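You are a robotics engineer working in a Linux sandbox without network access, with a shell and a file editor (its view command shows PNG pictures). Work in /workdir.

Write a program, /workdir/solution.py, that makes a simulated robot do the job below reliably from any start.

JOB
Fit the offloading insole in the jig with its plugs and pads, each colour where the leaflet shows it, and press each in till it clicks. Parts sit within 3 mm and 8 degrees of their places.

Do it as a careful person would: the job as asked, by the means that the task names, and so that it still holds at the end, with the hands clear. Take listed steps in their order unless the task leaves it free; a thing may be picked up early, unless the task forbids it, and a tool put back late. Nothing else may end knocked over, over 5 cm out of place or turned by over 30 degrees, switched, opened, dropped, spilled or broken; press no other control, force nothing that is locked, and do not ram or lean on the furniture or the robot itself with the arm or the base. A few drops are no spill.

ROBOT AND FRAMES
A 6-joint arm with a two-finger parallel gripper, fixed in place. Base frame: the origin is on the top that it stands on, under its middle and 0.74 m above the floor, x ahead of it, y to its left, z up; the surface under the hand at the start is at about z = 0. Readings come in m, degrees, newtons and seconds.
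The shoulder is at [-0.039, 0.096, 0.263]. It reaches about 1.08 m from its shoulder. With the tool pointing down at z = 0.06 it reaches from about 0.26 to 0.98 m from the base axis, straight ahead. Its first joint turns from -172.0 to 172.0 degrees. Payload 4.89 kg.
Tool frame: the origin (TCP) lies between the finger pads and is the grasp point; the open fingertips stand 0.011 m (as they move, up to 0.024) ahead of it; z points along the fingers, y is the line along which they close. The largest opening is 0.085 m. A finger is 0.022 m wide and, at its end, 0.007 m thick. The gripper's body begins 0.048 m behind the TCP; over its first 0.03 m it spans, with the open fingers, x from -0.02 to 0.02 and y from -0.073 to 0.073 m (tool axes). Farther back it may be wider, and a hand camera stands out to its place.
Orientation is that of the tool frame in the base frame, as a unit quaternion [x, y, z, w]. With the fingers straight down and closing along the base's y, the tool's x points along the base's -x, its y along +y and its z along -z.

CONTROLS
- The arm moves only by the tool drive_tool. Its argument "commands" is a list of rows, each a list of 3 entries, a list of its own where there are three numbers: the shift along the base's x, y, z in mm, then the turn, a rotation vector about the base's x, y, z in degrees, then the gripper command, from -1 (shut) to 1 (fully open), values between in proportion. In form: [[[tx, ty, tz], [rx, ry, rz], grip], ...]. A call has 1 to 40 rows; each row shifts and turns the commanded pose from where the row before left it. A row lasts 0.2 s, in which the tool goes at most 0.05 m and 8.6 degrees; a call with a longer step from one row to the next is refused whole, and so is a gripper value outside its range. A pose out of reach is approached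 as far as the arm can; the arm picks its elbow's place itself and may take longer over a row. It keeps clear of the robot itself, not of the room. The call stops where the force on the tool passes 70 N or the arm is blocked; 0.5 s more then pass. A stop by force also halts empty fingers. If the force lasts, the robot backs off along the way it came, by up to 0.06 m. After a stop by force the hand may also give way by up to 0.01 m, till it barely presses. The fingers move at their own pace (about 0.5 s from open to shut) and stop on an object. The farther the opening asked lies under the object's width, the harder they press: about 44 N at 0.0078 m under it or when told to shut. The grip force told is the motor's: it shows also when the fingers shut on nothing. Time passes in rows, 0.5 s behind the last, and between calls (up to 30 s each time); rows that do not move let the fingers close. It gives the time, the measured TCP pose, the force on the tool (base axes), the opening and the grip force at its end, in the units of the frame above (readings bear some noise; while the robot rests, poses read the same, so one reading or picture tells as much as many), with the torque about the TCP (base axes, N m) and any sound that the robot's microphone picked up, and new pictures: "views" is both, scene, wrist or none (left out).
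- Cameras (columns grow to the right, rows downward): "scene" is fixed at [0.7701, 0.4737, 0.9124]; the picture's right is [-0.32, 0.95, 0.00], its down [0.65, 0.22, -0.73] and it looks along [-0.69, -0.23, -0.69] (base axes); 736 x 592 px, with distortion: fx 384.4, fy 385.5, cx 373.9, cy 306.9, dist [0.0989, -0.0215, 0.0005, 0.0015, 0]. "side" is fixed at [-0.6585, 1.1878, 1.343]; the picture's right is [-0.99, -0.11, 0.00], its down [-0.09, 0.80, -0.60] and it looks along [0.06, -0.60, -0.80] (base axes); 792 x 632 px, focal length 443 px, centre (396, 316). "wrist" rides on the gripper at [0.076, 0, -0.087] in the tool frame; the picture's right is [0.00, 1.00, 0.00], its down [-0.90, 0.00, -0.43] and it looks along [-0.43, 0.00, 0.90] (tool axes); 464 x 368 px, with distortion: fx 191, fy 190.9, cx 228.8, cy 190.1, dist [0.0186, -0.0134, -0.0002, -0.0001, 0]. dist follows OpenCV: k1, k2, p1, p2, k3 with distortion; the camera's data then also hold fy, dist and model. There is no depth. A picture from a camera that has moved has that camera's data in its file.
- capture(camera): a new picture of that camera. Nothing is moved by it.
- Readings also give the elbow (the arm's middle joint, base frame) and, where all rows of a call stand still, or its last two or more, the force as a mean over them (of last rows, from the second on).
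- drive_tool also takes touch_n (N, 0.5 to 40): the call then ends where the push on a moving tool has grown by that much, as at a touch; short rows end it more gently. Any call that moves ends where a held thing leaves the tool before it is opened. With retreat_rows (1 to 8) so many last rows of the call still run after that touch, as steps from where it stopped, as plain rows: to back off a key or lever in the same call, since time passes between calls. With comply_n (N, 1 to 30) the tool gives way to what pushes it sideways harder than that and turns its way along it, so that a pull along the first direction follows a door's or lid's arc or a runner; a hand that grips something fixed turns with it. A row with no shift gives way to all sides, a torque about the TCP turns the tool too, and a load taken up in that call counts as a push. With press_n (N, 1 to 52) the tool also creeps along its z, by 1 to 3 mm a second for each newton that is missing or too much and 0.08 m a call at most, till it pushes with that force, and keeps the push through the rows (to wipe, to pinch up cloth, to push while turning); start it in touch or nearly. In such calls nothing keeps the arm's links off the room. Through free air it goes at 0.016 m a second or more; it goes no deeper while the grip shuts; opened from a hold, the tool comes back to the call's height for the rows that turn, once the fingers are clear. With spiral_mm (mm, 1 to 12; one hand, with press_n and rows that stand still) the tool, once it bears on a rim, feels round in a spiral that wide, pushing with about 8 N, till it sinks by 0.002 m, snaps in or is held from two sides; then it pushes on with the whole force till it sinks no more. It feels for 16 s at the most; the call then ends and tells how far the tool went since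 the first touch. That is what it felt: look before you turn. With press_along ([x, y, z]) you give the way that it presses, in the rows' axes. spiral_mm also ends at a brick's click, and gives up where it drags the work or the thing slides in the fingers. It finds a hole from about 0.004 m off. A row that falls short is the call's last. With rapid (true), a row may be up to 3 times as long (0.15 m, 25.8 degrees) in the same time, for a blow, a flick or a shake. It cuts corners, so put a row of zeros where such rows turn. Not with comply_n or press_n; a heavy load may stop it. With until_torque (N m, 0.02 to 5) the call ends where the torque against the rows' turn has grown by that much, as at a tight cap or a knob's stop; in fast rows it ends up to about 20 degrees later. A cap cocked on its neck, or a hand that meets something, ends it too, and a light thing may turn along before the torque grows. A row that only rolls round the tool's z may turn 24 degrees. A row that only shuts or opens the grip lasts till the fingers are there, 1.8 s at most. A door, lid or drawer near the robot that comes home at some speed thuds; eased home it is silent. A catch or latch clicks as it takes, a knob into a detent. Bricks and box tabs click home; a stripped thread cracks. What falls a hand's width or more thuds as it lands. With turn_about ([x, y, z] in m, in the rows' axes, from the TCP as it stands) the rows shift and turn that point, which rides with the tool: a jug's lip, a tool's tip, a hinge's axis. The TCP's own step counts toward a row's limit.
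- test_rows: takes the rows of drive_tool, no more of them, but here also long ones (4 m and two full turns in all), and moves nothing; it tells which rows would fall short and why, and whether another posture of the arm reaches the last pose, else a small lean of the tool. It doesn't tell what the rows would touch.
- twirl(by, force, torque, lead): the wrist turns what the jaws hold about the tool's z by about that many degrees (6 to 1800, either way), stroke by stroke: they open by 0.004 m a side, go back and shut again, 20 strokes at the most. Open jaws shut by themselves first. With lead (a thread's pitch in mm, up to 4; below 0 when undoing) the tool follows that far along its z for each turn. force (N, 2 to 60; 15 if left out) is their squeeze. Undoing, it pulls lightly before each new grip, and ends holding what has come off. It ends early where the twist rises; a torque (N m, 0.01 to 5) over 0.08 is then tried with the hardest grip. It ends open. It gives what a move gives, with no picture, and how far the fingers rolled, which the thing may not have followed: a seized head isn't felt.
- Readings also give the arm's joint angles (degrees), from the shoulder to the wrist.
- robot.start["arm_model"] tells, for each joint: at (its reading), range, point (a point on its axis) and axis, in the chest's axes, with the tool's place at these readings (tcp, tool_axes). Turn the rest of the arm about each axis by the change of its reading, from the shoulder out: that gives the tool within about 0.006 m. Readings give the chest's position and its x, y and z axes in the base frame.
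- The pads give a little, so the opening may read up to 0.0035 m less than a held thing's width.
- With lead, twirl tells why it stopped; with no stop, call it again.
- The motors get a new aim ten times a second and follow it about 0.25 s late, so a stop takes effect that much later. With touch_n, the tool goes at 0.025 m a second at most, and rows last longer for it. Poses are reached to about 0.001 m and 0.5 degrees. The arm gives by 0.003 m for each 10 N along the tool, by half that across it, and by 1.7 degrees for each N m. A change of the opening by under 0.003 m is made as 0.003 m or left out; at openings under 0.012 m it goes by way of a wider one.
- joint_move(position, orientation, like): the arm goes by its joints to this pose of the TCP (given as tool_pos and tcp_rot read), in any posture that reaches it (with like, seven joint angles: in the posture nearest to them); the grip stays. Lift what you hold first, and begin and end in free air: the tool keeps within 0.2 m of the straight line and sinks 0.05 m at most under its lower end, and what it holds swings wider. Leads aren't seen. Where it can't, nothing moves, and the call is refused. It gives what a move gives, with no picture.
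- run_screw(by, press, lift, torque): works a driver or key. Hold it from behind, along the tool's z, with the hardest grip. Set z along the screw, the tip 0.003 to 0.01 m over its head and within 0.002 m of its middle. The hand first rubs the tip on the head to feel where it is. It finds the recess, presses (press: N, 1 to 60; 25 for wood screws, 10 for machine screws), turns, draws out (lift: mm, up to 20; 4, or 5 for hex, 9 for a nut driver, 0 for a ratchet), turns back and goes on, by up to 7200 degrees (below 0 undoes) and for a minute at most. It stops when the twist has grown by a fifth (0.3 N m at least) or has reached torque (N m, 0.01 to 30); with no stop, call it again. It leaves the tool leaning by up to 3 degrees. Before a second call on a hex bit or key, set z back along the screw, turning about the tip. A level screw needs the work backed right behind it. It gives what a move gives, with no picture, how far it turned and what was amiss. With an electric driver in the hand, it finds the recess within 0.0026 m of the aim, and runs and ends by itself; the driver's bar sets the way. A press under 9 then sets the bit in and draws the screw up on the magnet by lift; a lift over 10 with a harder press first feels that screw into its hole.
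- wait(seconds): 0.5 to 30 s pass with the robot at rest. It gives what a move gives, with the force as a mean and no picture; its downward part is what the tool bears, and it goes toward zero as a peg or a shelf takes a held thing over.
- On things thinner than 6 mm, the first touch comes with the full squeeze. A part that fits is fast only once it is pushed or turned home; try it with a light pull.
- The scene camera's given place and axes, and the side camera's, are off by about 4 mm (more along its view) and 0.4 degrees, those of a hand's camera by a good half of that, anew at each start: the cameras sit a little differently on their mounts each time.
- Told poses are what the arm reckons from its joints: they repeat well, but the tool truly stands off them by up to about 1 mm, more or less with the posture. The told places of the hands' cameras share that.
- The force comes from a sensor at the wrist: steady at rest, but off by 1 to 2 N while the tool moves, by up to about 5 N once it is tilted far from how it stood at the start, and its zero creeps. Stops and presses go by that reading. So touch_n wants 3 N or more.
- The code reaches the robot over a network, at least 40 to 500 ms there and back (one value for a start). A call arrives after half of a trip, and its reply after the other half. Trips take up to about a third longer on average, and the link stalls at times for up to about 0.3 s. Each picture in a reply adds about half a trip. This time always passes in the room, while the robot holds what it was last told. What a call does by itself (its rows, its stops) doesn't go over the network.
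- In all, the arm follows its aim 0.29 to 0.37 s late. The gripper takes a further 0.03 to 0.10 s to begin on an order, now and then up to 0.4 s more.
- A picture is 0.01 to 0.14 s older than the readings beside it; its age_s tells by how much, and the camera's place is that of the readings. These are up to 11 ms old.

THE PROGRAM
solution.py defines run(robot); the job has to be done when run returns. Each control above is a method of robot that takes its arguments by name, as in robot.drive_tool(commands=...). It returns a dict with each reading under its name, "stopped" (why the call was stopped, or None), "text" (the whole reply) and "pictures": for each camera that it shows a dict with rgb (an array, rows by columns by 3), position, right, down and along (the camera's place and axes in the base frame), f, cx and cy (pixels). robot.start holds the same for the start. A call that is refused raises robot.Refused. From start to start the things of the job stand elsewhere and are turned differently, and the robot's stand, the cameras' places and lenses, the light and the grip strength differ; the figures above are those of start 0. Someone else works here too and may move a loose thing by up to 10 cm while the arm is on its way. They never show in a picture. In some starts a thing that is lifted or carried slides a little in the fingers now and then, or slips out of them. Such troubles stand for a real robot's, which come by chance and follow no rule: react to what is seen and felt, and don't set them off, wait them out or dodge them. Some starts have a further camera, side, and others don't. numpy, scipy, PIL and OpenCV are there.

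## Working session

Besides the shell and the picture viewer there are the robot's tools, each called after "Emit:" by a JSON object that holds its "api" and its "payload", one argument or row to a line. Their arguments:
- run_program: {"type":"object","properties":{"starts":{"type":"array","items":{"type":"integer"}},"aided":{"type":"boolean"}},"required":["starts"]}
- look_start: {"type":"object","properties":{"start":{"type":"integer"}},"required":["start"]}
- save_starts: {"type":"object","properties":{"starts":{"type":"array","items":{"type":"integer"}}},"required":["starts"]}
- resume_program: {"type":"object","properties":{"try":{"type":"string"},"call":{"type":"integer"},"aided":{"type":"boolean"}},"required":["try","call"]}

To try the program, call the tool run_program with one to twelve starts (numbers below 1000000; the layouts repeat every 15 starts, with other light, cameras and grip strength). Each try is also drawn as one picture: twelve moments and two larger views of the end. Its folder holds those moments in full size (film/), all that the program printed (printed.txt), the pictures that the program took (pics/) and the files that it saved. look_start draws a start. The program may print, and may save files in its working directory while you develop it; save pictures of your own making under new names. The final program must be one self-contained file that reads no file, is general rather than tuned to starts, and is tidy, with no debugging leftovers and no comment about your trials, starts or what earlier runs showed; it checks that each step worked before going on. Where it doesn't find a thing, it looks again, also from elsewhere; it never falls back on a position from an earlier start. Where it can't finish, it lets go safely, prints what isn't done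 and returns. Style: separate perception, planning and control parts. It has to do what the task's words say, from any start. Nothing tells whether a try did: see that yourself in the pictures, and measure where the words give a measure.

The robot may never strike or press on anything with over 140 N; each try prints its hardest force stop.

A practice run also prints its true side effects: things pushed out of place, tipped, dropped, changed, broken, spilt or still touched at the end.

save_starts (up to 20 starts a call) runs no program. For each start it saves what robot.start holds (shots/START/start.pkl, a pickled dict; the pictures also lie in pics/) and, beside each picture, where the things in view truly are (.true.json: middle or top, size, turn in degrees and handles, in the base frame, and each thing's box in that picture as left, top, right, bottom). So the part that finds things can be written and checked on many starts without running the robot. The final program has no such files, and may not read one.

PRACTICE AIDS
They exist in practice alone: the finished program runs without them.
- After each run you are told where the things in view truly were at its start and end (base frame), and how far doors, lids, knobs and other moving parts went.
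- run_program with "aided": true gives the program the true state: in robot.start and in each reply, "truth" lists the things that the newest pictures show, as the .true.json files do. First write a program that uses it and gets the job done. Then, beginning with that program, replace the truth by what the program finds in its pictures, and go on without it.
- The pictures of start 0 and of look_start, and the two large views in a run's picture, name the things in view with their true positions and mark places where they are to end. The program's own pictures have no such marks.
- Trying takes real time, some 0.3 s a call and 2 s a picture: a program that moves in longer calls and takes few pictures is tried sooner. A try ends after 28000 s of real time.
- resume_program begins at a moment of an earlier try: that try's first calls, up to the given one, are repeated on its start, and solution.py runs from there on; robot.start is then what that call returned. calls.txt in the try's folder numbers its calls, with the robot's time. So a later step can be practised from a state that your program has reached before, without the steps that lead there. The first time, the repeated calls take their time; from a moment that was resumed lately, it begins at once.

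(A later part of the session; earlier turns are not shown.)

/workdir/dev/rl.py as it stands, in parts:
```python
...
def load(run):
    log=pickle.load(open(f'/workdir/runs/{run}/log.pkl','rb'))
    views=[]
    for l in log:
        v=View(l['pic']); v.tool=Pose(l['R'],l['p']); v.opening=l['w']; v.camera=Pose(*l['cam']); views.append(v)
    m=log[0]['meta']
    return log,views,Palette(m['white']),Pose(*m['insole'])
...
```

View /workdir/runs/047_start141/film.png

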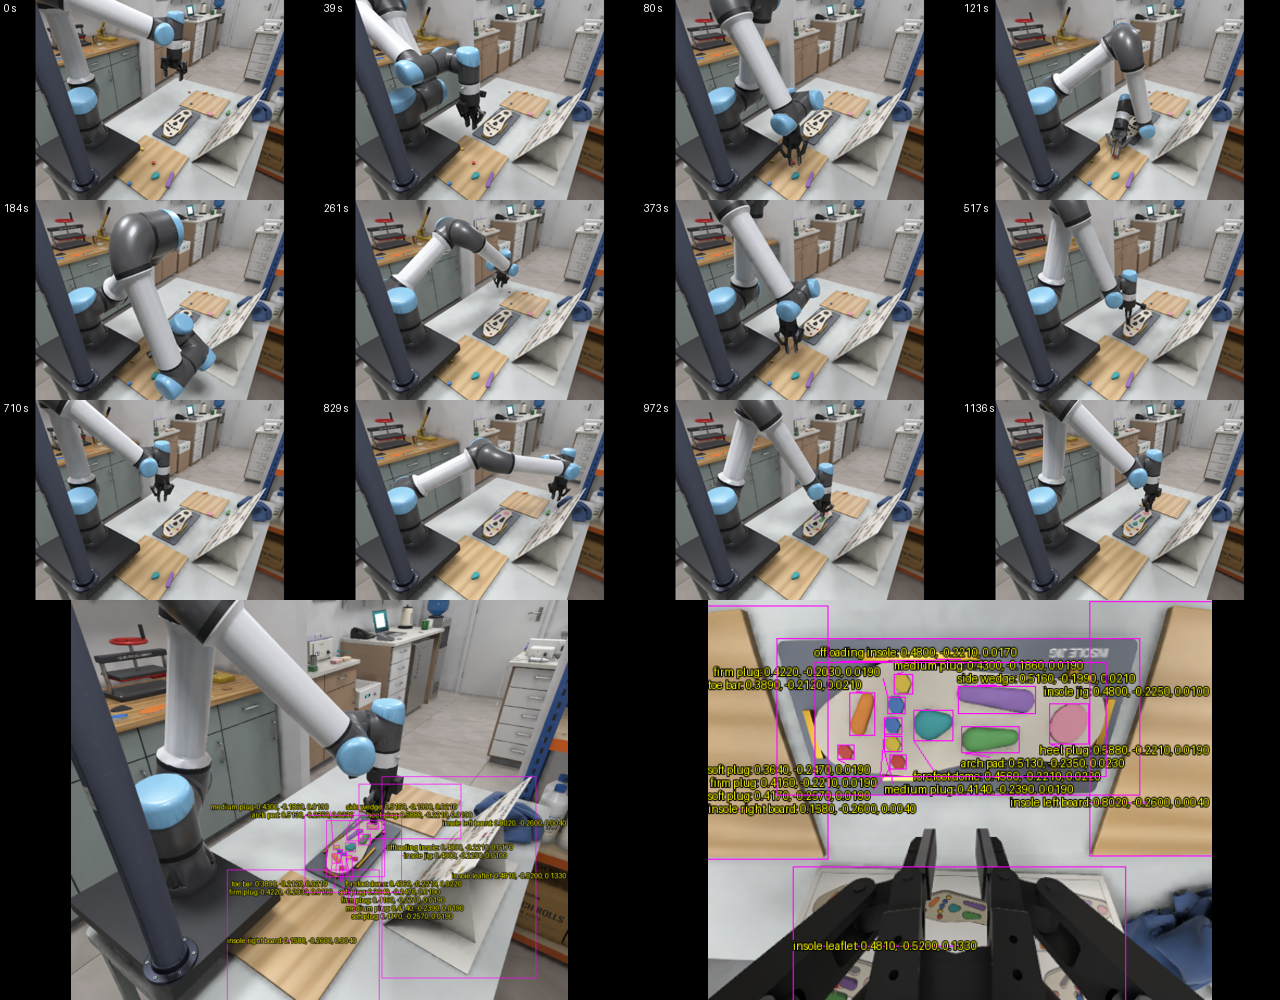

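Emit:
{"api": "run_program", "payload": {
  "starts": [142,143,144,145,146]
}}

```text
start 142: the program ran to its end; ended at 1121 s after 582 calls; force stops 0; side effects: none; picture: runs/048_start142/film.png
truly, at the start (base frame, m): heel plug middle [0.869, -0.403, 0.011], turned 32.0 degrees; arch pad middle [0.789, -0.403, 0.014], turned -41.0 degrees; side wedge middle [0.16, -0.369, 0.014], turned -7.0 degrees; forefoot dome middle [0.071, -0.35, 0.015], turned 115.0 degrees; toe bar middle [0.822, -0.217, 0.014], turned -88.0 degrees; medium plug middle [0.621, -0.368, 0.013], turned -163.0 degrees; firm plug middle [0.145, -0.265, 0.013], turned -114.0 degrees; medium plug middle [0.155, -0.183, 0.013], turned 160.0 degrees; soft plug middle [0.879, -0.227, 0.013], turned 59.0 degrees; insole leaflet middle [0.41, -0.521, 0.133], turned -177.0 degrees; insole right board middle [0.115, -0.258, 0.004], turned -180.0 degrees; offloading insole middle [0.43, -0.221, 0.017], turned -180.0 degrees; insole jig middle [0.43, -0.225, 0.01], turned -180.0 degrees
truly, at the end (base frame, m): heel plug middle [0.538, -0.221, 0.019], turned 38.0 degrees; arch pad middle [0.463, -0.235, 0.023], turned 179.0 degrees; side wedge middle [0.466, -0.199, 0.021], turned 180.0 degrees; forefoot dome middle [0.406, -0.221, 0.022], turned -180.0 degrees; toe bar middle [0.339, -0.211, 0.021], turned 180.0 degrees; soft plug middle [0.314, -0.246, 0.019], turned 120.0 degrees; medium plug middle [0.381, -0.186, 0.019], turned 180.0 degrees; firm plug middle [0.366, -0.22, 0.019], turned -58.0 degrees; firm plug middle [0.373, -0.203, 0.019], turned -180.0 degrees; medium plug middle [0.364, -0.238, 0.019], turned -1.0 degrees; soft plug middle [0.367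, -0.257, 0.019], turned 60.0 degrees; offloading insole middle [0.43, -0.221, 0.017], turned 180.0 degrees; insole jig middle [0.43, -0.225, 0.01], turned -180.0 degrees; insole leaflet middle [0.41, -0.521, 0.133], turned -177.0 degrees; insole right board middle [0.115, -0.258, 0.004], turned -180.0 degrees; insole left board middle [0.752, -0.26, 0.004], turned -180.0 degrees
big toe: the red part clicked in
first ball: the red part clicked in
second ball: the yellow part clicked in
fifth ball: the yellow part clicked in
third ball: the blue part clicked in
fourth ball: the blue part clicked in
heel: the pink part clicked in
side wedge: the purple part clicked in
arch: the green part clicked in
toe bar: the orange part clicked in
forefoot dome: the teal part clicked in
All parts are fitted.

start 143: the program ran to its end; ended at 887 s after 540 calls; force stops 0; side effects: none; picture: runs/048_start143/film.png
truly, at the start (base frame, m): heel plug middle [0.713, 0.167, 0.012], turned 113.0 degrees; arch pad middle [0.757, 0.299, 0.016], turned -134.0 degrees; side wedge middle [0.28, -0.198, 0.014], turned 9.0 degrees; forefoot dome middle [0.239, -0.283, 0.015], turned -149.0 degrees; toe bar middle [0.655, 0.442, 0.014], turned 113.0 degrees; medium plug middle [0.838, 0.308, 0.013], turned 3.0 degrees; firm plug middle [0.371, -0.136, 0.013], turned 131.0 degrees; firm plug middle [0.581, 0.331, 0.013], turned -129.0 degrees; soft plug middle [0.695, 0.396, 0.013], turned -58.0 degrees; insole leaflet middle [0.633, -0.123, 0.133], turned -136.0 degrees; offloading insole middle [0.425, 0.112, 0.017], turned -135.0 degrees; insole jig middle [0.428, 0.11, 0.01], turned -135.0 degrees; insole left board middle [0.687, 0.322, 0.004], turned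 -144.0 degrees; blue shorts middle [0.942, 0.166, 0.032], its own corners (two of the hem, then the upper outer ends) [[0.942, 0.224, 0.001], [0.872, 0.114, 0.002], [0.931, 0.104, 0.002], [1.034, 0.193, 0.001]], the middle of its top edge [1.015, 0.088, 0.004], 23% lying open
truly, at the end (base frame, m): heel plug middle [0.501, 0.189, 0.019], turned 98.0 degrees; arch pad middle [0.458, 0.125, 0.023], turned -134.0 degrees; side wedge middle [0.434, 0.153, 0.021], turned -135.0 degrees; forefoot dome middle [0.408, 0.095, 0.022], turned -135.0 degrees; toe bar middle [0.354, 0.053, 0.021], turned -135.0 degrees; soft plug middle [0.362, 0.011, 0.019], turned 45.0 degrees; medium plug middle [0.365, 0.101, 0.019], turned 45.0 degrees; firm plug middle [0.38, 0.067, 0.019], turned 166.0 degrees; firm plug middle [0.371, 0.083, 0.019], turned -134.0 degrees; medium plug middle [0.391, 0.052, 0.019], turned -135.0 degrees; soft plug middle [0.406, 0.042, 0.019], turned -75.0 degrees; offloading insole middle [0.425, 0.112, 0.017], turned -135.0 degrees; insole jig middle [0.428, 0.11, 0.01], turned -135.0 degrees; insole leaflet middle [0.633, -0.123, 0.133], turned -136.0 degrees; insole right board middle [0.224, -0.138, 0.004], turned -135.0 degrees; insole left board middle [0.687, 0.322, 0.004], turned -144.0 degrees
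big toe: the red part clicked in
first ball: the red part clicked in
second ball: the yellow part wasn't gripped; trying again
second ball: the yellow part clicked in
fifth ball: the yellow part clicked in
third ball: the blue part clicked in
fourth ball: the blue part clicked in
heel: the pink part clicked in
side wedge: the purple part clicked in
arch: the green part clicked in
toe bar: the orange part clicked in
forefoot dome: the teal part clicked in
All parts are fitted.

start 144: the program ran to its end; ended at 937 s after 581 calls; force stops 0; side effects: none; picture: runs/048_start144/film.png
truly, at the start (base frame, m): heel plug middle [0.942, -0.308, 0.011], turned 39.0 degrees; arch pad middle [0.653, -0.376, 0.013], turned 37.0 degrees; side wedge middle [0.196, -0.319, 0.014], turned -132.0 degrees; forefoot dome middle [0.047, -0.386, 0.015], turned 33.0 degrees; toe bar middle [0.916, -0.152, 0.014], turned -39.0 degrees; soft plug middle [0.148, -0.375, 0.013], turned -3.0 degrees; medium plug middle [0.881, -0.349, 0.013], turned 44.0 degrees; firm plug middle [0.012, -0.276, 0.005], turned -71.0 degrees; firm plug middle [0.722, -0.19, 0.013], turned -165.0 degrees; medium plug middle [0.198, -0.185, 0.013], turned 160.0 degrees; soft plug middle [0.901, -0.232, 0.013], turned 157.0 degrees
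truly, at the end (base frame, m): heel plug middle [0.588, -0.222, 0.019], turned 38.0 degrees; arch pad middle [0.513, -0.235, 0.023], turned -180.0 degrees; side wedge middle [0.516, -0.199, 0.021], turned 180.0 degrees; forefoot dome middle [0.456, -0.221, 0.022], turned 180.0 degrees; toe bar middle [0.389, -0.212, 0.021], turned 180.0 degrees; soft plug middle [0.364, -0.247, 0.019], turned -1.0 degrees; medium plug middle [0.431, -0.186, 0.019], turned 60.0 degrees; firm plug middle [0.422, -0.203, 0.019], turned 120.0 degrees; firm plug middle [0.416, -0.221, 0.019], turned 179.0 degrees; medium plug middle [0.414, -0.239, 0.019], turned 180.0 degrees; soft plug middle [0.417, -0.257, 0.019], turned 120.0 degrees; offloading insole middle [0.48, -0.221, 0.017], turned 180.0 degrees; insole jig middle [0.48, -0.225, 0.01], turned 180.0 degrees; insole leaflet middle [0.507, -0.533, 0.133], turned 178.0 degrees; insole right board middle [0.161, -0.26, 0.004], turned -180.0 degrees; insole left board middle [0.802, -0.26, 0.004], turned -180.0 degrees
big toe: the red part clicked in
first ball: the red part clicked in
second ball: the yellow part clicked in
fifth ball: the yellow part clicked in
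third ball: the blue part clicked in
fourth ball: the blue part slipped; trying again
fourth ball: the blue part clicked in
heel: the pink part clicked in
side wedge: the purple part clicked in
arch: the green part clicked in
toe bar: the orange part clicked in
forefoot dome: the teal part clicked in
All parts are fitted.

start 145: the program ran to its end; ended at 1824 s after 1008 calls; force stops 0; side effects: io hex2 on the floor; picture: runs/048_start145/film.png
truly, at the start (base frame, m): heel plug middle [0.376, 0.606, 0.013], turned 41.0 degrees; arch pad middle [0.36, 0.449, 0.016], turned -89.0 degrees; side wedge middle [0.315, -0.22, 0.014], turned -16.0 degrees; forefoot dome middle [0.379, 0.006, 0.015], turned 78.0 degrees; toe bar middle [0.213, 0.67, 0.014], turned -129.0 degrees; soft plug middle [0.404, -0.057, 0.007], turned 117.0 degrees; medium plug middle [0.409, 0.493, 0.007], turned -75.0 degrees; firm plug middle [0.329, -0.164, 0.013], turned -170.0 degrees; firm plug middle [0.19, 0.472, 0.013], turned -75.0 degrees; medium plug middle [0.185, -0.052, 0.013], turned -110.0 degrees; soft plug middle [0.24, 0.602, 0.013], turned 96.0 degrees; insole left board middle [0.26, 0.552, 0.004], turned -90.0 degrees
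truly, at the end (base frame, m): heel plug middle [0.221, 0.338, 0.019], turned 36.0 degrees; arch pad middle [0.235, 0.262, 0.023], turned -90.0 degrees; side wedge middle [0.199, 0.265, 0.021], turned -90.0 degrees; forefoot dome middle [0.221, 0.206, 0.022], turned -91.0 degrees; toe bar middle [0.211, 0.138, 0.021], turned -90.0 degrees; soft plug middle [0.247, 0.114, 0.019], turned -30.0 degrees; medium plug middle [0.239, 0.164, 0.019], turned -89.0 degrees; insole left board middle [0.26, 0.552, 0.004], turned -90.0 degrees; blue shorts middle [0.562, 0.647, 0.032], its own corners (two of the hem, then the upper outer ends) [[0.602, 0.606, 0.001], [0.574, 0.733, 0.002], [0.525, 0.698, 0.002], [0.515, 0.562, 0.001]], the middle of its top edge [0.454, 0.651, 0.004], 23% lying open; insole jig middle [0.225, 0.23, 0.01], turned -90.0 degrees; offloading insole middle [0.221, 0.23, 0.017], turned -90.0 degrees
big toe: the red part clicked in
first ball: the red part clicked in
second ball: the yellow part clicked in
fifth ball: the yellow part clicked in
third ball: the arm didn't get there (stopped in row 4: the held thing left the tool; the commanded pose is now the measured one); trying again
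third ball: the blue part isn't where it was; trying again
third ball: the arm didn't get there (stopped in row 10: the held thing left the tool; the commanded pose is now the measured one); trying again
third ball: the blue part isn't where it was; trying again
third ball: the blue part clicked in
fourth ball: the blue part isn't where it was; trying again
fourth ball: the blue part isn't where it was; trying again
fourth ball: no blue part was found
heel: the pink part clicked in
side wedge: the purple part clicked in
arch: the green part clicked in
toe bar: the orange part clicked in
forefoot dome: the teal part clicked in
fourth ball: the blue part isn't where it was; trying again
fourth ball: the blue part isn't where it was; trying again
fourth ball: the blue part isn't where it was; trying again
fourth ball: no blue part was found
Not done: fourth ball

start 146: the program ran to its end; ended at 1156 s after 631 calls; force stops 0; side effects: none; picture: runs/048_start146/film.png
truly, at the start (base frame, m): heel plug middle [0.149, -0.878, 0.013], turned 106.0 degrees; arch pad middle [0.152, -0.803, 0.016], turned -85.0 degrees; side wedge middle [0.211, -0.256, 0.014], turned 152.0 degrees; forefoot dome middle [0.163, -0.047, 0.013], turned 87.0 degrees; toe bar middle [0.437, -0.856, 0.007], turned -90.0 degrees; soft plug middle [0.268, -0.127, 0.013], turned -69.0 degrees; medium plug middle [0.179, -0.699, 0.013], turned -58.0 degrees; firm plug middle [0.224, -0.179, 0.013], turned -7.0 degrees; firm plug middle [0.348, -0.732, 0.013], turned 106.0 degrees; medium plug middle [0.392, -0.176, 0.013], turned 75.0 degrees; soft plug middle [0.349, -0.867, 0.013], turned 1.0 degrees; insole leaflet middle [0.009, -0.535, 0.133], turned 91.0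 degrees; offloading insole middle [0.329, -0.48, 0.017], turned 90.0 degrees; insole jig middle [0.325, -0.48, 0.01], turned 90.0 degrees; insole left board middle [0.28, -0.813, 0.004], turned 91.0 degrees
truly, at the end (base frame, m): heel plug middle [0.329, -0.588, 0.019], turned 126.0 degrees; arch pad middle [0.315, -0.513, 0.023], turned 90.0 degrees; side wedge middle [0.351, -0.516, 0.021], turned 90.0 degrees; forefoot dome middle [0.329, -0.456, 0.022], turned 90.0 degrees; toe bar middle [0.339, -0.389, 0.021], turned 90.0 degrees; soft plug middle [0.303, -0.364, 0.019], turned -91.0 degrees; medium plug middle [0.364, -0.431, 0.019], turned -90.0 degrees; firm plug middle [0.329, -0.416, 0.019], turned -28.0 degrees; firm plug middle [0.347, -0.422, 0.019], turned 91.0 degrees; medium plug middle [0.311, -0.414, 0.019], turned 89.0 degrees; soft plug middle [0.293, -0.417, 0.019], turned 30.0 degrees; offloading insole middle [0.329, -0.48, 0.017], turned 90.0 degrees; insole jig middle [0.325, -0.48, 0.01], turned 90.0 degrees; insole leaflet middle [0.009, -0.535, 0.133], turned 91.0 degrees; insole left board middle [0.28, -0.813, 0.004], turned 91.0 degrees; insole right board middle [0.314, -0.143, 0.004], turned 95.0 degrees
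big toe: the red part clicked in
first ball: the part has shifted in the fingers; trying again
first ball: the red part clicked in
second ball: the yellow part clicked in
fifth ball: the yellow part clicked in
third ball: the blue part clicked in
fourth ball: the blue part clicked in
heel: the arm didn't get there (stopped in row 6: the held thing left the tool; the commanded pose is now the measured one); trying again
heel: the pink part clicked in
side wedge: the part has shifted in the fingers; trying again
side wedge: the purple part clicked in
arch: the green part clicked in
toe bar: the orange part clicked in
forefoot dome: the teal part clicked in
All parts are fitted.
```

```bash
cd /workdir; md5sum solution.py; ls runs/048_start145 runs/048_start145/pics | head -20; head -5 runs/048_start145/calls.txt; grep -n "left the tool" runs/048_start145/calls.txt | cut -c1-300
```

```text
c1936db7c2f1bd664129fd1019b65025  solution.py
runs/048_start145:
calls.txt
film
film.png
pics
printed.txt
solution.py

runs/048_start145/pics:
000_scene.json
000_scene.png
000_side.json
000_side.png
000_wrist.json
000_wrist.png
003_wrist.json
003_wrist.png
007_wrist.json
007_wrist.png
011_wrist.json
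1 1.9 s test_rows
2 4.7 s drive_tool
3 4.9 s capture
4 6.0 s test_rows
5 7.3 s drive_tool
```

```bash
cd /workdir && cat src/30_reach.py src/42_job.py
```

```text
# ======================================================================================
# Planning: reach, clearance and routes
# ======================================================================================

ROW = np.array([0.04, 0.04, 0.04, 7.5, 7.5, 7.5])
STAND_PLATE = np.array([[-0.125, -0.217, 0.068], [0.152, 0.127, 0.1]])
UNDER_THE_STAND = np.array([(0.12, 0.09, 0), (0.125, -0.04, 0), (0.115, -0.18, 0), (0, -0.18, 0), (-0.09, 0.09, 0)])


@dataclass(frozen=True)
class Stance:
    """The wrist's posture and the jaws' opening. The flipped wrist reaches nearer to the base."""
    flipped: bool
    opening: float = REST_OPENING


class Kinematics:
    """The arm with its elbow up; the link lengths come from the robot's own model."""

    def __init__(self, start):
        model = start["arm_model"]
        point, axis = np.array(model["point"]), np.array(model["axis"])
        tcp, tool_z = np.array(model["tcp"]), np.array(model["tool_axes"])[2]
        self.origin = point[0] + start["chest position"]
        self.limits = np.array(model["range"])[[0, 1, 3, 4, 5, 6]]
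        self.limits[2, 0] += 6
        self.upper_arm = np.linalg.norm(np.cross(point[3] - point[1], axis[1]))
        self.forearm = np.linalg.norm(np.cross(point[4] - point[3], axis[1]))
        self.hand = (tcp - point[5]) @ tool_z
        self.wrist = abs((point[5] - tcp) @ axis[5])
        self.offset = (point[5] - point[0]) @ axis[1]

    def solve(self, tool, flipped):
        """The six joint angles and the links' corners for a tool pose; None if out of reach."""
        z, sign = tool.R[:, 2], -1 if flipped else 1
        hub = tool.p - self.hand * z - self.origin
        radius = np.hypot(hub[0], hub[1])
        if radius < self.offset + 0.02:
            return None
        pan = np.arctan2(hub[1], hub[0]) - np.arcsin(self.offset / radius)
        out, side = np.array([np.cos(pan), np.sin(pan), 0]), np.array([-np.sin(pan), np.cos(pan), 0])
        back = sign * unit(out * z[2] - UP * (out @ z))
        knuckle = hub + self.wrist * back
        r, h = knuckle @ out, knuckle[2]
        cosine = (r * r + h * h - self.upper_arm ** 2 - self.forearm ** 2) / (2 * self.upper_arm * self.forearm)
        if abs(cosine) > 1 or abs(z @ side) > 0.93:
            return None
        bend = np.arccos(cosine)
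        lift = np.arctan2(r, h) - np.arctan2(self.forearm * np.sin(bend), self.upper_arm + self.forearm * cosine)
        pitch = lift + bend - np.arctan2(back[2], -back @ out)
        roll = np.arctan2(-tool.R[:, 1] @ back, tool.R[:, 0] @ back)
        angles = np.degrees([pan, lift, bend, pitch, sign * np.arccos(z @ side), roll])
        angles[3] = self.limits[3].mean() + wrap(angles[3] - self.limits[3].mean())
        elbow, shoulder = self.upper_arm * (np.sin(lift) * out + np.cos(lift) * UP), self.offset * side
        return angles, self.origin + np.array([shoulder, shoulder + elbow, elbow, knuckle - shoulder, knuckle, hub])


def box_distance(points, low, high):
    out = np.maximum(np.subtract(low, points), np.subtract(points, high))
    return np.linalg.norm(np.maximum(out, 0), axis=-1) + np.minimum(out.max(axis=-1), 0)


def segment_distance(points, a, b):
    a, b = np.asarray(a, float), np.asarray(b, float)
    t = np.clip((points - a) @ (b - a) / ((b - a) @ (b - a)), 0, 1)
    return np.linalg.norm(points - a - t[:, None] * (b - a), axis=-1)


def chain(a, b, count, radius):
    """Balls (x, y, z, radius) along a link."""
    return np.c_[np.linspace(a, b, count), np.full(count, radius)]


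@functools.lru_cache(maxsize=64)
def hand_balls(opening):
    """Balls that cover the hand's body, its camera and the fingers' links (tool frame)."""
    body = [(0, 0, -0.21, 0.045), (0, 0, -0.17, 0.043), (0, 0, -0.135, 0.041), (0, 0, -0.105, 0.04),
            (0, 0, -0.07, 0.026), (0.082, 0, -0.1, 0.027), (0.055, 0, -0.125, 0.025),
            (-0.042, -0.01, -0.09, 0.013), (-0.042, 0.01, -0.09, 0.013)]
    links = [(0.049 + 0.1 * opening, -0.068, 0.019), (0.038 + 0.22 * opening, -0.05, 0.018),
             (0.026 + 0.3 * opening, -0.035, 0.019), (0.016, -0.05, 0.021)]
    return np.array(body + [(0, side * y, z, radius) for y, z, radius in links for side in (-1, 1)])


def finger_corners(opening):
    tip = fingertip_reach(opening)
    return np.array([(x * FINGER_WIDTH / 2, side * (opening / 2 + y), tip - z) for x in (-1, 1) for side in (-1, 1)
                     for y, z in ((0, 0), (FINGER_THICKNESS, 0), (0.014, 0.012), (0.018, 0.03))])


class Room:
    """What the arm has to keep clear of, and routes that do."""

    MARGIN = 0.012
    TRAVEL_HEIGHT = 0.075
    TIGHT_ELBOW = 147

    def __init__(self, kinematics):
        self.kinematics = kinematics
        self.insole = None
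        self.leaflet = None
        self.leaflet_play = 0.0
        self.heaps = np.zeros((0, 4))
        self.parts = np.zeros((0, 4))
        self.random = np.random.default_rng(1)

    def wall_distance(self, points):
        """Distances from the tall things: the plate, foot and mast of the robot's stand, and the leaflet."""
        distance = np.minimum.reduce([
            box_distance(points, *STAND_PLATE),
            np.maximum(np.hypot(points[:, 0], points[:, 1]) - 0.108, points[:, 2] - 0.1),
            segment_distance(points, [-0.085, -0.17, 0.1], [-0.085, -0.17, 1.1]) - 0.03])
        if self.leaflet is None:
            return distance
        local, half = self.leaflet.inv()(points), LEAFLET_WIDTH / 2 + 2 * self.leaflet_play
        stand = box_distance(local, [-half, 0, 0], [half, LEAFLET_DEPTH, LEAFLET_HEIGHT])
        return np.minimum(distance, np.maximum(stand, local @ SHEET.R[:, 2]) - self.leaflet_play)

    def ground_distance(self, points):
        """Distances from the low things: boards, jig, cloth and loose parts."""
        distance = points[:, 2] - BOARD_TOP
        if self.insole is not None:
            jig = box_distance(self.insole.inv()(points), [*JIG[0], -INSOLE_TOP], [*JIG[2], 0.008])
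            distance = np.minimum(distance, jig)
        posts = np.vstack([self.heaps, self.parts])
        if len(posts):
            aside = np.linalg.norm(points[:, None, :2] - posts[:, :2], axis=-1) - posts[:, 2]
            above = points[:, 2:] - posts[:, 3]
            distance = np.minimum(distance, np.hypot(np.maximum(aside, 0), np.maximum(above, 0)).min(axis=1))
        return distance

    def clearance(self, tool, stance, working=False):
        """The least gap of the arm at a pose; fingers at work are let down among the low things."""
        solution = self.kinematics.solve(tool, stance.flipped)
        if solution is None:
            return -1.0
        angles, corner = solution
        limits, origin = self.kinematics.limits, self.kinematics.origin
        balls = hand_balls(stance.opening)
        hand = np.c_[tool(balls[:, :3]), balls[:, 3]]
        wrist = np.vstack([chain(corner[3], corner[4], 4, 0.055), chain(corner[4], corner[5], 3, 0.055), hand])
        body = np.vstack([chain(corner[0], corner[1], 8, 0.06), chain(corner[2], corner[3], 9, 0.045), wrist])
        whole = np.vstack([body, np.pad(tool(finger_corners(stance.opening)), ((0, 0), (0, 1)))])
        low, column = body if working else whole, (origin - 0.16 * UP, origin + 0.02 * UP)
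        return min(
            2 * MM * (np.minimum(angles - limits[:, 0], limits[:, 1] - angles).min() - 3),
            (self.wall_distance(whole[:, :3]) - whole[:, 3]).min(),
            (self.ground_distance(low[:, :3]) - low[:, 3]).min(),
            (segment_distance(wrist[:, :3], *column) - 0.065 - wrist[:, 3]).min(),
            (segment_distance(hand[:, :3], *column) - 0.085 - hand[:, 3]).min(),
            (segment_distance(wrist[:, :3], origin, corner[0]) - 0.065 - wrist[:, 3]).min(),
            (segment_distance(wrist[:, :3], corner[0], corner[1]) - 0.05 - wrist[:, 3]).min(),
            (segment_distance(hand[2:, :3], corner[2], corner[3]) - 0.045 - hand[2:, 3]).min())

    def postures_at(self, point):
        """The wrist postures in which the hand, pointing down and with some room to turn, gets there."""
        return [flipped for flipped in (False, True) if sum(
            self.clearance(Pose(hand_down(yaw), [*point[:2], z]), Stance(flipped), working=True) > self.MARGIN
            for yaw in range(0, 360, 30) for z in (0.045, 0.08)) >= 6]

    def pressing_postures(self, point):
        """The wrist postures to press in at a point; with a tightly folded elbow the arm gives unevenly."""
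        postures, tool = self.postures_at(point), Pose(FINGERS_DOWN, point + fingertip_reach(0) * UP)
        solutions = {flipped: self.kinematics.solve(tool, flipped) for flipped in postures}
        return [flipped for flipped, found in solutions.items() if found and found[0][2] < self.TIGHT_ELBOW] or postures

    def in_line_of_sight(self, eye, point):
        gaps = self.wall_distance(np.vstack([point, np.linspace(point + 0.025 * unit(eye - point), eye, 64)]))
        return gaps[1:].min() > min(0.006, gaps[0])

    def coordinates(self, tool, flipped):
        """Position, heading (counted on through full turns, as the last joint winds) and lean."""
        lean = shortest_turn(-UP, tool.R[:, 2])
        heading = Pose(lean.T @ tool.R @ FINGERS_DOWN).yaw
        solution = self.kinematics.solve(tool, flipped)
        if solution is not None:
            wound = solution[0][0] - solution[0][5] + 180 * flipped
            heading = wound + wrap(heading - wound)
        return np.r_[tool.p, heading, rotvec(lean)[:2]]

    def routes(self, start, goal, stance):
        """Lists of tool poses, a row apart, that lead clear of everything to the goal; plain ones first."""
        a, b = self.coordinates(start, stance.flipped), self.coordinates(goal, stance.flipped)
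        ends = [(pose.p, max(self.clearance(pose, stance), -0.02) - 2 * MM) for pose in (start, goal)]

        def clear(coordinates):
            pose = pose_at(coordinates)
            need = min(self.MARGIN, *(gap + 0.15 * np.linalg.norm(pose.p - end) for end, gap in ends))
            return self.clearance(pose, stance) > need

        plain = self.detours(a, b, start.R[:, 2], goal.R[:, 2])
        for corners in itertools.chain(plain, (self.explore(a, b, clear) for _ in range(3))):
            if corners is None:
                return
            path = [point for first, second in zip(corners, corners[1:]) for point in leg(first, second)]
            if all(map(clear, path[::3])) and all(map(clear, path)):
                yield [pose_at(point) for point in path]

    def explore(self, a, b, clear):
        """Corners from a to b, found by growing a random tree from each end till they meet; or None."""
        trees = [[[a]], [[b]]]

        def grow(tree, aim):
            branch = min(tree, key=lambda corners: np.linalg.norm((corners[-1] - aim) / ROW))
            reached = list(itertools.takewhile(clear, leg(branch[-1], aim)))
            if reached:
                tree.append(branch + reached[-1:])
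            return branch + reached[-1:]

        for attempt in range(400):
            one, other = trees[attempt % 2], trees[1 - attempt % 2]
            aim = one[self.random.integers(len(one))][-1] + self.random.normal(size=6) * [0.08, 0.08, 0.06, 30, 10, 10]
            aim[2], aim[4:] = np.clip(aim[2], self.TRAVEL_HEIGHT, 0.4), np.clip(aim[4:], -40, 40)
            out = grow(one, aim)
            back = grow(other, out[-1])
            if np.allclose(out[-1], back[-1]):
                return straightened((out + back[-2::-1])[::-1 if attempt % 2 else 1], clear)
        return None

    def detours(self, a, b, a_axis, b_axis):
        """Corner lists from a to b: straight, then raised, drawn back, or swung round the base."""
        if np.linalg.norm(a[:3] - b[:3]) < 0.14 or min(a[2], b[2]) > self.TRAVEL_HEIGHT:
            yield [a, b]
        centre = self.kinematics.origin[:2]
        for height, back, radius in itertools.product((self.TRAVEL_HEIGHT, 0.13, 0.2, 0.36), (0, 0.09),
                                                      (None, 0.33, 0.45)):
            first, last = a - np.r_[back * a_axis, 0, 0, 0], b - np.r_[back * b_axis, 0, 0, 0]
            up, down = first.copy(), last.copy()
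            up[2], down[2] = max(first[2], height), max(last[2], height)
            between = np.linspace(up, down, 5 if radius else 0)
            if radius:
                bearings = np.linspace(*(np.arctan2(*(end[:2] - centre)[::-1]) for end in (up, down)), 5)
                between[:, :2] = centre + radius * np.c_[np.cos(bearings), np.sin(bearings)]
            yield [a, first, up, *between, down, last, b]

    def flip_places(self, tool):
        """Poses with room all round for turning the wrist over, the handiest first."""
        places = []
        for bearing, radius in itertools.product(range(-110, 120, 10), (0.34, 0.4)):
            point = self.kinematics.origin * [1, 1, 0] + turn("z", bearing) @ [radius, 0, 0.18]
            place = Pose(hand_down(bearing + 70), point)
            if self.insole.inv()(point)[1] < 0.1 and all(
                    self.clearance(place, Stance(flipped)) > self.MARGIN for flipped in (False, True)):
                room = min(self.wall_distance(point[None] + 0.05 * UP)[0], 0.3)
                places.append((0.15 * np.linalg.norm(point - tool.p) - room, place))
        return [place for _, place in sorted(places, key=lambda entry: entry[0])]


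def pose_at(coordinates):
    return Pose(from_rotvec([*coordinates[4:], 0]) @ hand_down(coordinates[3]), coordinates[:3])


def leg(a, b):
    """Coordinates a row apart from a to b."""
    d = (b - a) / ROW
    rows = max(np.linalg.norm(d[:3]), abs(d[3]) + np.hypot(d[4], d[5]))
    return np.linspace(a, b, int(np.ceil(rows - 1e-3)) + 1)[1:]


def straightened(corners, clear):
    """The corners without those that a clear straight leg cuts off."""
    kept = [0]
    while kept[-1] < len(corners) - 1:
        onward = range(len(corners) - 1, kept[-1] + 1, -1)
        kept.append(next((k for k in onward if all(map(clear, leg(corners[kept[-1]], corners[k])))), kept[-1] + 1))
    return [corners[k] for k in kept]


def viewpoints(point, distance, slant, mount, heading, firm_heading=False, taken=()):
    """Tool poses that show a point above the fingers in the picture, with their costs.

    The line of sight should be slant degrees off the vertical and unlike those already taken.
    """
    options = []
    for swing, tilt, side in itertools.product(range(-150, 181, 30), range(-30, 46, 15), (-32, 0, 32)):
        R = hand_down(heading + swing) @ turn("y", -tilt)
        sight = R @ mount.R @ unit([np.tan(np.radians(side)), -0.4, 1])
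        cost = abs(angle_between(sight, -UP) - slant) / 6 + abs(tilt) / 25
        cost += abs(swing) / 15 + abs(side) / 16 if firm_heading else abs(swing) / 70
        cost += sum(max(0.0, 45 - angle_between(sight, other)) / 6 for other in taken)
        options += [(cost + 9 * np.log(stretch), Pose(R, point - sight * distance * stretch - R @ mount.p))
                    for stretch in (1, 1.2, 1.5, 2, 2.8, 4, 5.5) if distance * stretch < 0.49]
    return options


# ======================================================================================
# Control: finding the kit and its parts
# ======================================================================================

class Scout:
    """Moves the hand camera about and keeps track of where everything is."""

    def __init__(self, arm):
        self.arm, self.room = arm, arm.room
        self.palette = None
        self.sightings = []
        self.false_leads = []
        self.spots = []
        self.filled = []

    def rough_insoles(self):
        """Likely poses of the insole: from the first pictures, then from a sweep of the hand camera."""
        for name, picture in sorted(self.arm.robot.start["pictures"].items()):
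            view = View(picture)
            if name == "wrist":
                view.tool, view.opening = self.arm.tool, self.arm.opening
            yield search_insole(view)
        for bearing in (0, 45, 90, -45, -90):
            self.room.insole = self.room.leaflet = None
            self.arm.rise(0.36 - self.arm.tool.p[2])
            self.arm.go(Pose(hand_down(bearing), turn("z", bearing) @ [0.5, 0, 0.36]), REST_OPENING)
            yield search_insole(self.arm.look())

    def find_insole(self):
        for score, insole in self.rough_insoles():
            if score > 0.4:
                self.room.insole, self.room.leaflet_play = insole, 0.03
                self.room.leaflet = insole @ Pose(p=[0.01, 0.21, -INSOLE_TOP])
                with contextlib.suppress(Setback):
                    if self.measure_insole():
                        return
        raise Unfinished("the insole was not found")

    def measure_insole(self):
        """Views the insole from all sides, which also calibrates the camera's mount and colours."""
        score, insole = search_insole(self.arm.view(self.room.insole.p, 0.24), self.room.insole.p[:2], 0.3, 3 * MM)
        if score < 0.4:
            return False
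        self.room.insole = insole
        views, fits = [], []
        for swing in (90, 0, -90, 180, 45, -135):
            view = self.arm.view(insole.p, 0.16, 5, insole.yaw + swing)
            fit, share = fit_insole(view, insole, [6, 6, 6, 1, 1, 3], SOCKETS, view.hand_mask(), (10, 6, 4, 2, 1.5))
            if share > 0.7:
                views.append(view)
                fits.append(fit)
            if len(views) == 4:
                break
        if len(views) < 3:
            return False
        self.arm.camera_offset, self.room.insole = calibrate(views, fits, fits[0].pose)
        for view in views:
            view.camera = view.told @ self.arm.camera_offset
        self.palette = Palette(insole_colour(views, self.room.insole))
        self.spots += [spot for view in views for spot in free_spots(view, self.palette, self.room.insole)]
        return True

    def read_leaflet(self):
        """The sockets with their colours, in the order of the leaflet's steps."""
        for (distance, slant), aside in itertools.product(((0.17, 35), (0.14, 50), (0.24, 40)), (0, -0.04, 0.04)):
            guess = self.room.leaflet
            try:
                view = self.arm.view(guess(on_plan([0, 0]) + [aside, 0, 0]), distance, slant, guess.yaw + 90)
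            except Setback:
                continue
            leaflet = locate_leaflet(view, self.palette, guess)
            if leaflet is not None:
                self.room.leaflet, self.room.leaflet_play = leaflet, 3 * MM
                colours = read_colours(view, self.palette, leaflet)
                if colours is not None:
                    return sorted(colours.items(), key=lambda step: STEP_ORDER.index(step[1]))
        raise Unfinished("the leaflet could not be read")

    def note(self, view):
        """Replaces what was known of the area in view by what this picture shows."""
        insole = self.room.insole
        seated = [socket.mouth(insole)(socket.shape.points - POCKET_DEPTH * UP) for socket in self.filled]
        hidden = view.hand_mask() | view.fill([leaflet_solid(self.room.leaflet)] + seated, 1)
        fresh = sight_parts(view, self.palette, hidden)
        for sighting in fresh:
            x, y, _ = insole.inv()(sighting.position)
            by_the_stops = -0.02 < cv2.pointPolygonTest(np.float32(INSOLE_EDGE), (x, y), True) < 0.004
            sighting.doubt += 2 * (by_the_stops and sighting.colour in ("yellow", "orange"))
            sighting.doubt += 10 * (max(0, abs(x) - 0.55) + max(0, abs(y - 0.03) - 0.2))
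        fresh = [sighting for sighting in fresh if sighting.doubt < 3]

        def outdated(old):
            around = old.position + 0.025 * np.array([[1, 1, 0], [1, -1, 0], [-1, 1, 0], [-1, -1, 0]])
            in_view = (well_seen(view, around) & (view.look_up(around, hidden)[0] == 0)).all()
            return (in_view and self.room.in_line_of_sight(view.camera.p, old.position)) or any(
                new.colour == old.colour and np.linalg.norm(new.position - old.position) < 0.02 for new in fresh)
        self.keep([old for old in self.sightings if not outdated(old)] + fresh)
        return fresh

    def keep(self, sightings):
        self.sightings = sightings
        self.room.parts = np.array([[*s.position[:2], SHAPE_OF[s.colour].radius + 4 * MM, 0.032]
                                    for s in sightings if s.doubt < 1.5]).reshape(-1, 4)

    def expect(self, colour, position):
        self.keep(self.sightings + [Sighting(colour, position)])

    def survey(self, places, distance, swing=0):
        for x, y in places:
            try:
                view = self.arm.view(self.room.insole([x, y, 0]), distance, 5, self.room.insole.yaw + swing)
            except Setback:
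                continue
            self.note(view)
            self.spots += free_spots(view, self.palette, self.room.insole)
            self.room.heaps = np.vstack([self.room.heaps, find_heaps(view, self.palette, self.room.insole)])

    def survey_boards(self):
        self.survey([(0.24, 0.04), (0.42, 0.04), (-0.24, 0.04), (-0.42, 0.04)], 0.29)

    def leads(self, colour, near):
        """The sightings of a colour that are still worth a closer look, the likeliest first."""
        def doubt(sighting):
            return sighting.doubt + sum(name == colour and np.linalg.norm(place - sighting.position) < 0.015
                                        for name, place in self.false_leads)
        leads = [sighting for sighting in self.sightings if sighting.colour == colour and doubt(sighting) < 3]
        return sorted(leads, key=lambda s: max(doubt(s), 0.5) + min(np.linalg.norm(s.position - near), 0.5) * 3)

    def search(self, colour, near):
        """The best lead for a colour; looks further and further afield until there is one."""
        x, y, _ = self.room.insole.inv()(near)
        sweeps = [([(x, min(y, 0.12))], 0.29, 180)]
        places = [(along, 0.03) for along in (-0.45, -0.23, 0, 0.23, 0.45)]
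        places += [place[:2] for place in self.room.insole.inv()(UNDER_THE_STAND) if place[1] > -0.15]
        sweeps += [([place], 0.29, 180) for place in sorted(places, key=lambda p: np.hypot(p[0] - x, p[1] - y))]
        sweeps += [([(along, across)], 0.22, swing) for across, swing in ((0.17, 90), (-0.15, -90))
                   for along in (-0.55, -0.33, -0.11, 0.11, 0.33, 0.55)]
        for sweep in sweeps:
            leads = self.leads(colour, near)
            if leads and leads[0].doubt < 1.5:
                break
            self.survey(*sweep)
        leads = self.leads(colour, near)
        if not leads:
            raise Unfinished(f"no {colour} part was found")
        return leads[0]

    def lies_on(self, lead, socket):
        """Whether a lead at a pocket proves, at a look, to be a part that lies over its middle."""
        middle = socket.middle(self.room.insole)
        if np.linalg.norm((lead.position - middle)[:2]) > 0.015:
            return False
        view = self.arm.view(middle, 0.18)
        blobs = find_blobs(view, self.palette, lead.colour, view.hand_mask())
        return any(np.linalg.norm((view.on_plane([blob.pixel], INSOLE_TOP + 3 * MM)[0] - middle)[:2]) < 6 * MM
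                   for blob in blobs)

    def measure(self, lead):
        """Returns the part that lies at a lead; a lead that can't be confirmed is doubted from then on."""
        try:
            return self.inspect(lead)
        except Setback:
            self.false_leads.append((lead.colour, lead.position))
            raise

    def inspect(self, lead):
        """Looks at a lead from several sides and fits the part's shape to what is seen."""
        colour, shape = lead.colour, SHAPE_OF[lead.colour]
        view = self.arm.view(lead.position, 0.18)
        self.keep([sighting for sighting in self.sightings if sighting is not lead])
        fresh = [sighting for sighting in self.note(view) if sighting.colour == colour]
        target = min(fresh, key=lambda s: np.linalg.norm(s.position - lead.position) + 0.02 * s.doubt, default=None)
        if target is None or np.linalg.norm(target.position - lead.position) > 0.05:
            raise Setback(f"the {colour} part isn't where it was")
        lead.position = target.position

        outlines = [Outline(target.blob, view.hand_mask())]
        close_up = 0.045 + 2.2 * shape.radius
        whole = max(0.12, 0.1 + shape.radius)
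        for distance, slant in ((whole, 33), (whole, 33), (close_up, 33) if shape.flat_top else (whole, 40)):
            self.add_outline(outlines, distance, slant)
        pose, misfit = fit_part(shape, outlines)
        if misfit > 1.8 or not -4 * MM < pose(shape.points)[:, 2].min() < INSOLE_TOP + 8 * MM:
            raise Setback(f"what was seen doesn't match the {colour} part")

        known = True
        if shape.flat_top:
            evidence = right_way_up(shape, pose, outlines[-1])
            while abs(evidence) < 1 and len(outlines) < (8 if evidence else 6):
                self.add_outline(outlines, close_up, 33)
                evidence += right_way_up(shape, pose, outlines[-1])
            pose, known = (pose if evidence > -0.1 else shape.overturned(pose)), evidence != 0
        self.keep([sighting for sighting in self.sightings if sighting is not target])
        terrain = Terrain(target, self.sightings, self.palette, self.room.insole, pose.p)
        return Part(colour, shape, pose, terrain, known)

    def add_outline(self, outlines, distance, slant):
        blobs = [outline.blob for outline in outlines]
        middle = triangulate(blobs)
        view = self.arm.view(middle, distance, slant, taken=[middle - blob.view.camera.p for blob in blobs[-2:]])
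        pixel, scale = view.project(middle), view.focal[0] / np.linalg.norm(middle - view.camera.p)
        shape = SHAPE_OF[blobs[0].colour]
        near = [blob for blob in find_blobs(view, self.palette, blobs[0].colour, view.hand_mask(),
                                            0.15 * shape.area * scale ** 2)
                if np.linalg.norm(blob.pixel - pixel) < (0.017 + shape.radius) * scale]
        if not near:
            raise Setback(f"the {blobs[0].colour} part is out of sight")
        outlines.append(Outline(min(near, key=lambda blob: np.linalg.norm(blob.pixel - pixel)), view.hand_mask()))

    def spots_for(self, places, socket):
        """For each wrist posture, the free spots from which the socket can be reached, the handiest first.

        The places are those where the part has lain, the present one last; spots there are avoided.
        """
        goal = socket.mouth(self.room.insole).p
        at_goal = set(self.room.postures_at(goal))
        spots = [(spot, at_goal & set(self.room.postures_at(spot)))
                 for spot in np.unique(np.round(self.spots, 4), axis=0).reshape(-1, 3)
                 if all(np.linalg.norm(spot[:2] - post[:2]) > post[2] + 0.06 for post in self.room.parts)]
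        spots = [(spot, postures) for spot, postures in spots if postures]
        spots.sort(key=lambda entry: (np.sum(np.linalg.norm(entry[0] - places, axis=1) < 0.04),
                                      np.linalg.norm(entry[0] - goal) + np.linalg.norm(entry[0] - places[-1])))
        return {flipped: [spot for spot, _ in sorted(spots, key=lambda entry: flipped not in entry[1])]
                for flipped in (False, True)}

    def relocate_insole(self):
        """Finds the insole afresh near its last place."""
        view = self.arm.view(self.room.insole.p, 0.26)
        score, guess = search_insole(view, self.room.insole.p[:2], 0.3, 3 * MM)
        fit, share = fit_insole(view, guess, [6, 6, 1.5, 1, 0.5, 3], self.empty, view.hand_mask(), (8, 5, 3, 1.5))
        if score > 0.3 and share > 0.6:
            self.room.insole = fit.pose

    def lacking(self, steps):
        """The sockets that don't show their colour in either of two views of the insole."""
        insole, lacking = self.room.insole, dict(steps)
        for swing in (90, -90):
            view = self.arm.view(insole.p, 0.22, 5, insole.yaw + swing)
            for socket, colour in list(lacking.items()):
                top = socket.mouth(insole)(at_height(0.6 * socket.shape.outline, 2 * MM))
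                if np.mean(view.look_up(top, self.palette.label(view))[0] == self.palette.index(colour)) >= 0.5:
                    del lacking[socket]
            if not lacking:
                break
        return set(lacking)

    def start_afresh(self, filled):
        """Forgets all doubts, so that the parts which are still wanted are sought anew."""
        self.filled, self.false_leads = list(filled), []
        self.survey([(0, 0.03)], 0.29)
        self.survey_boards()

    @property
    def empty(self):
        return [socket for socket in SOCKETS if socket not in self.filled]
```

View /workdir/runs/048_start145/film.png

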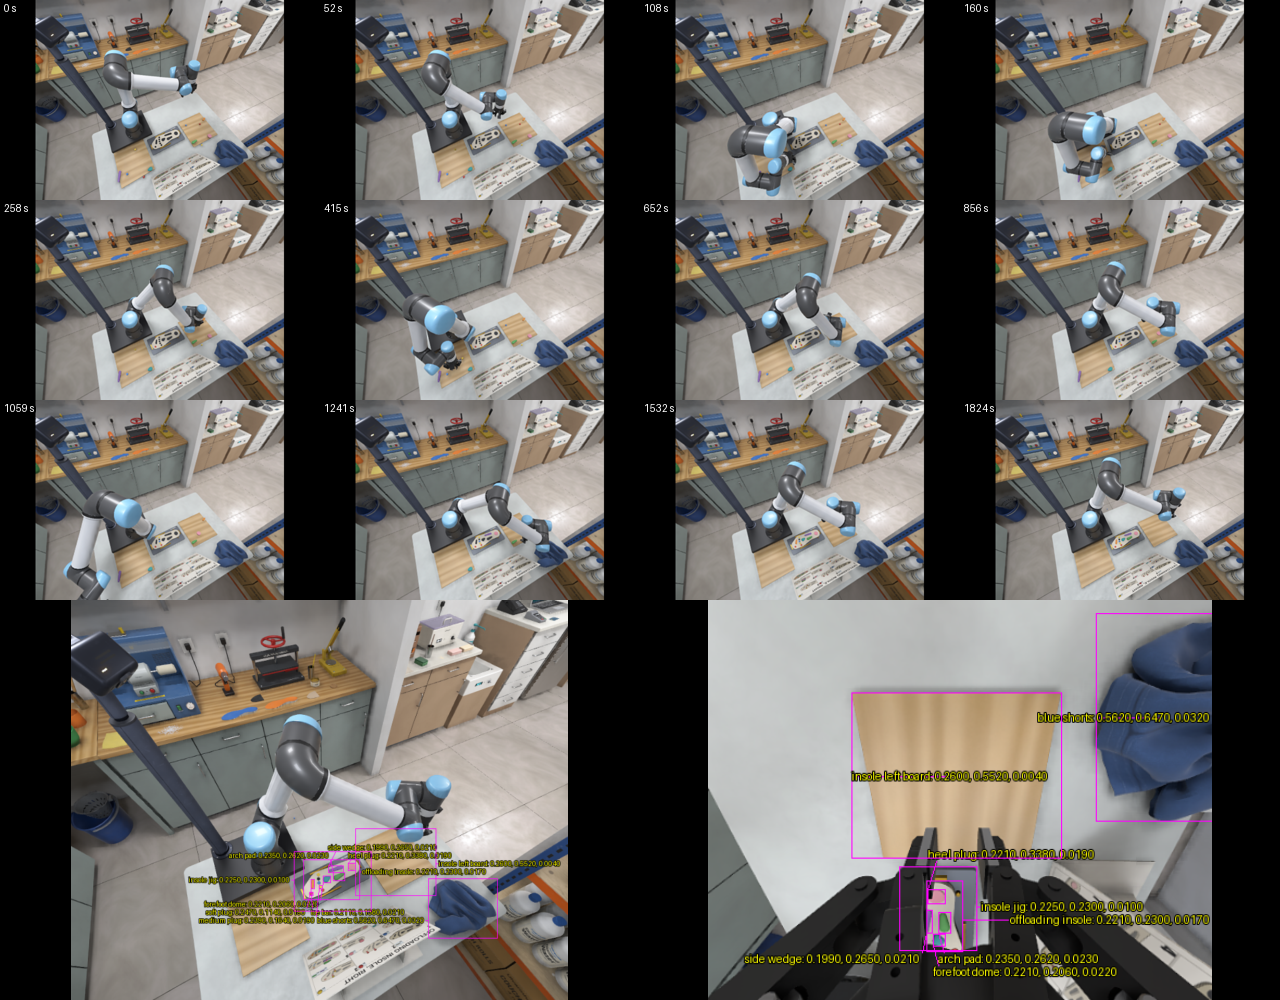

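```bash
cd /workdir && python3 - <<'E'
import json,glob,os
t={int(l.split()[0]):l.split()[1] for l in open('runs/048_start145/calls.txt')}
for f in sorted(glob.glob('runs/048_start145/pics/*_wrist.json'),key=lambda f:int(os.path.basename(f).split('_')[0])):
    n=int(os.path.basename(f).split('_')[0]); j=json.load(open(f))
    if 230<n<480: print(n,t.get(n),[round(x,3) for x in j['position']],[round(x,2) for x in j['along']])
E
cat dev/mont.py
```

```text
232 445.9 [0.249, -0.086, 0.115] [0.0, 0.65, -0.76]
235 449.7 [0.224, -0.113, 0.115] [0.33, 0.56, -0.76]
249 470.6 [0.282, -0.012, 0.189] [-0.14, -0.41, -0.9]
252 479.9 [0.353, 0.01, 0.096] [-0.28, -0.78, -0.56]
257 485.7 [0.227, -0.069, 0.107] [0.61, -0.22, -0.76]
261 489.2 [0.269, 0.02, 0.053] [0.17, -0.93, -0.33]
264 498.3 [0.312, 0.008, 0.053] [-0.72, -0.61, -0.33]
268 512.8 [0.321, -0.035, 0.053] [-0.89, 0.32, -0.33]
274 533.5 [0.305, 0.051, 0.152] [-0.14, -0.41, -0.9]
278 547.8 [0.238, 0.237, 0.154] [-0.0, -0.43, -0.9]
294 581.3 [0.416, 0.491, 0.188] [-0.37, 0.21, -0.9]
298 593.7 [0.385, 0.415, 0.096] [-0.41, 0.72, -0.56]
301 602.4 [0.49, 0.475, 0.091] [-0.41, 0.72, -0.56]
304 605.3 [0.361, 0.493, 0.084] [0.82, -0.0, -0.57]
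323 631.2 [0.37, 0.326, 0.184] [-0.37, 0.21, -0.9]
326 635.1 [0.363, 0.261, 0.11] [0.0, 0.83, -0.56]
330 638.3 [0.301, 0.322, 0.104] [0.82, 0.0, -0.57]
333 642.7 [0.335, 0.369, 0.055] [0.48, -0.81, -0.33]
338 659.0 [0.338, 0.279, 0.053] [0.46, 0.82, -0.33]
342 665.6 [0.293, 0.325, 0.066] [0.94, 0.01, -0.34]
348 670.2 [0.346, 0.399, 0.144] [0.09, -0.42, -0.9]
352 677.8 [0.185, 0.254, 0.153] [0.0, -0.43, -0.9]
365 701.6 [0.189, 0.481, 0.189] [-0.0, -0.43, -0.9]
368 705.8 [0.135, 0.502, 0.11] [0.71, -0.42, -0.57]
371 707.6 [0.193, 0.403, 0.109] [0.57, 0.32, -0.76]
374 709.5 [0.152, 0.449, 0.055] [0.82, 0.46, -0.34]
377 716.0 [0.151, 0.493, 0.055] [0.81, -0.48, -0.34]
382 721.5 [0.211, 0.432, 0.053] [-0.46, 0.82, -0.33]
388 734.4 [0.243, 0.527, 0.152] [-0.3, -0.3, -0.9]
393 748.8 [0.204, 0.38, 0.189] [-0.22, -0.37, -0.9]
396 753.4 [0.335, -0.157, 0.19] [-0.22, -0.37, -0.9]
399 761.2 [0.304, -0.086, 0.098] [-0.41, -0.71, -0.57]
402 764.2 [0.326, -0.23, 0.109] [-0.56, 0.32, -0.76]
406 768.5 [0.372, -0.163, 0.054] [-0.94, -0.0, -0.34]
412 789.1 [0.355, -0.093, 0.153] [-0.15, -0.4, -0.9]
417 802.4 [0.221, 0.176, 0.199] [-0.0, -0.43, -0.9]
420 806.0 [0.221, 0.176, 0.189] [-0.0, -0.43, -0.9]
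423 809.1 [0.22, 0.15, 0.309] [-0.0, 0.43, -0.9]
426 813.1 [0.221, 0.461, 0.189] [-0.21, 0.37, -0.9]
429 819.1 [0.191, 0.389, 0.097] [-0.41, 0.72, -0.57]
432 822.9 [0.285, 0.469, 0.111] [-0.33, 0.56, -0.76]
437 831.1 [0.173, 0.463, 0.057] [0.94, -0.0, -0.33]
450 856.3 [0.239, 0.546, 0.192] [-0.3, -0.3, -0.9]
453 874.5 [0.267, 0.466, 0.097] [-0.8, 0.21, -0.57]
457 880.6 [0.181, 0.491, 0.108] [-0.18, 0.63, -0.76]
461 888.4 [0.178, 0.559, 0.055] [0.91, 0.26, -0.33]
467 902.4 [0.247, 0.611, 0.152] [-0.1, -0.42, -0.9]
471 907.7 [0.221, 0.238, 0.154] [-0.0, -0.43, -0.9]
import sys,cv2,numpy as np
run=sys.argv[1]; ids=sys.argv[2:]
ims=[]
for i in ids:
    im=cv2.imread(f'/workdir/runs/{run}/pics/{int(i):03d}_wrist.png'); cv2.putText(im,i,(5,360),0,.7,(0,255,255),2); ims.append(im)
while len(ims)%4: ims.append(0*ims[0])
cv2.imwrite('/workdir/pics/v.png',np.vstack([np.hstack(ims[k:k+4]) for k in range(0,len(ims),4)]))
```

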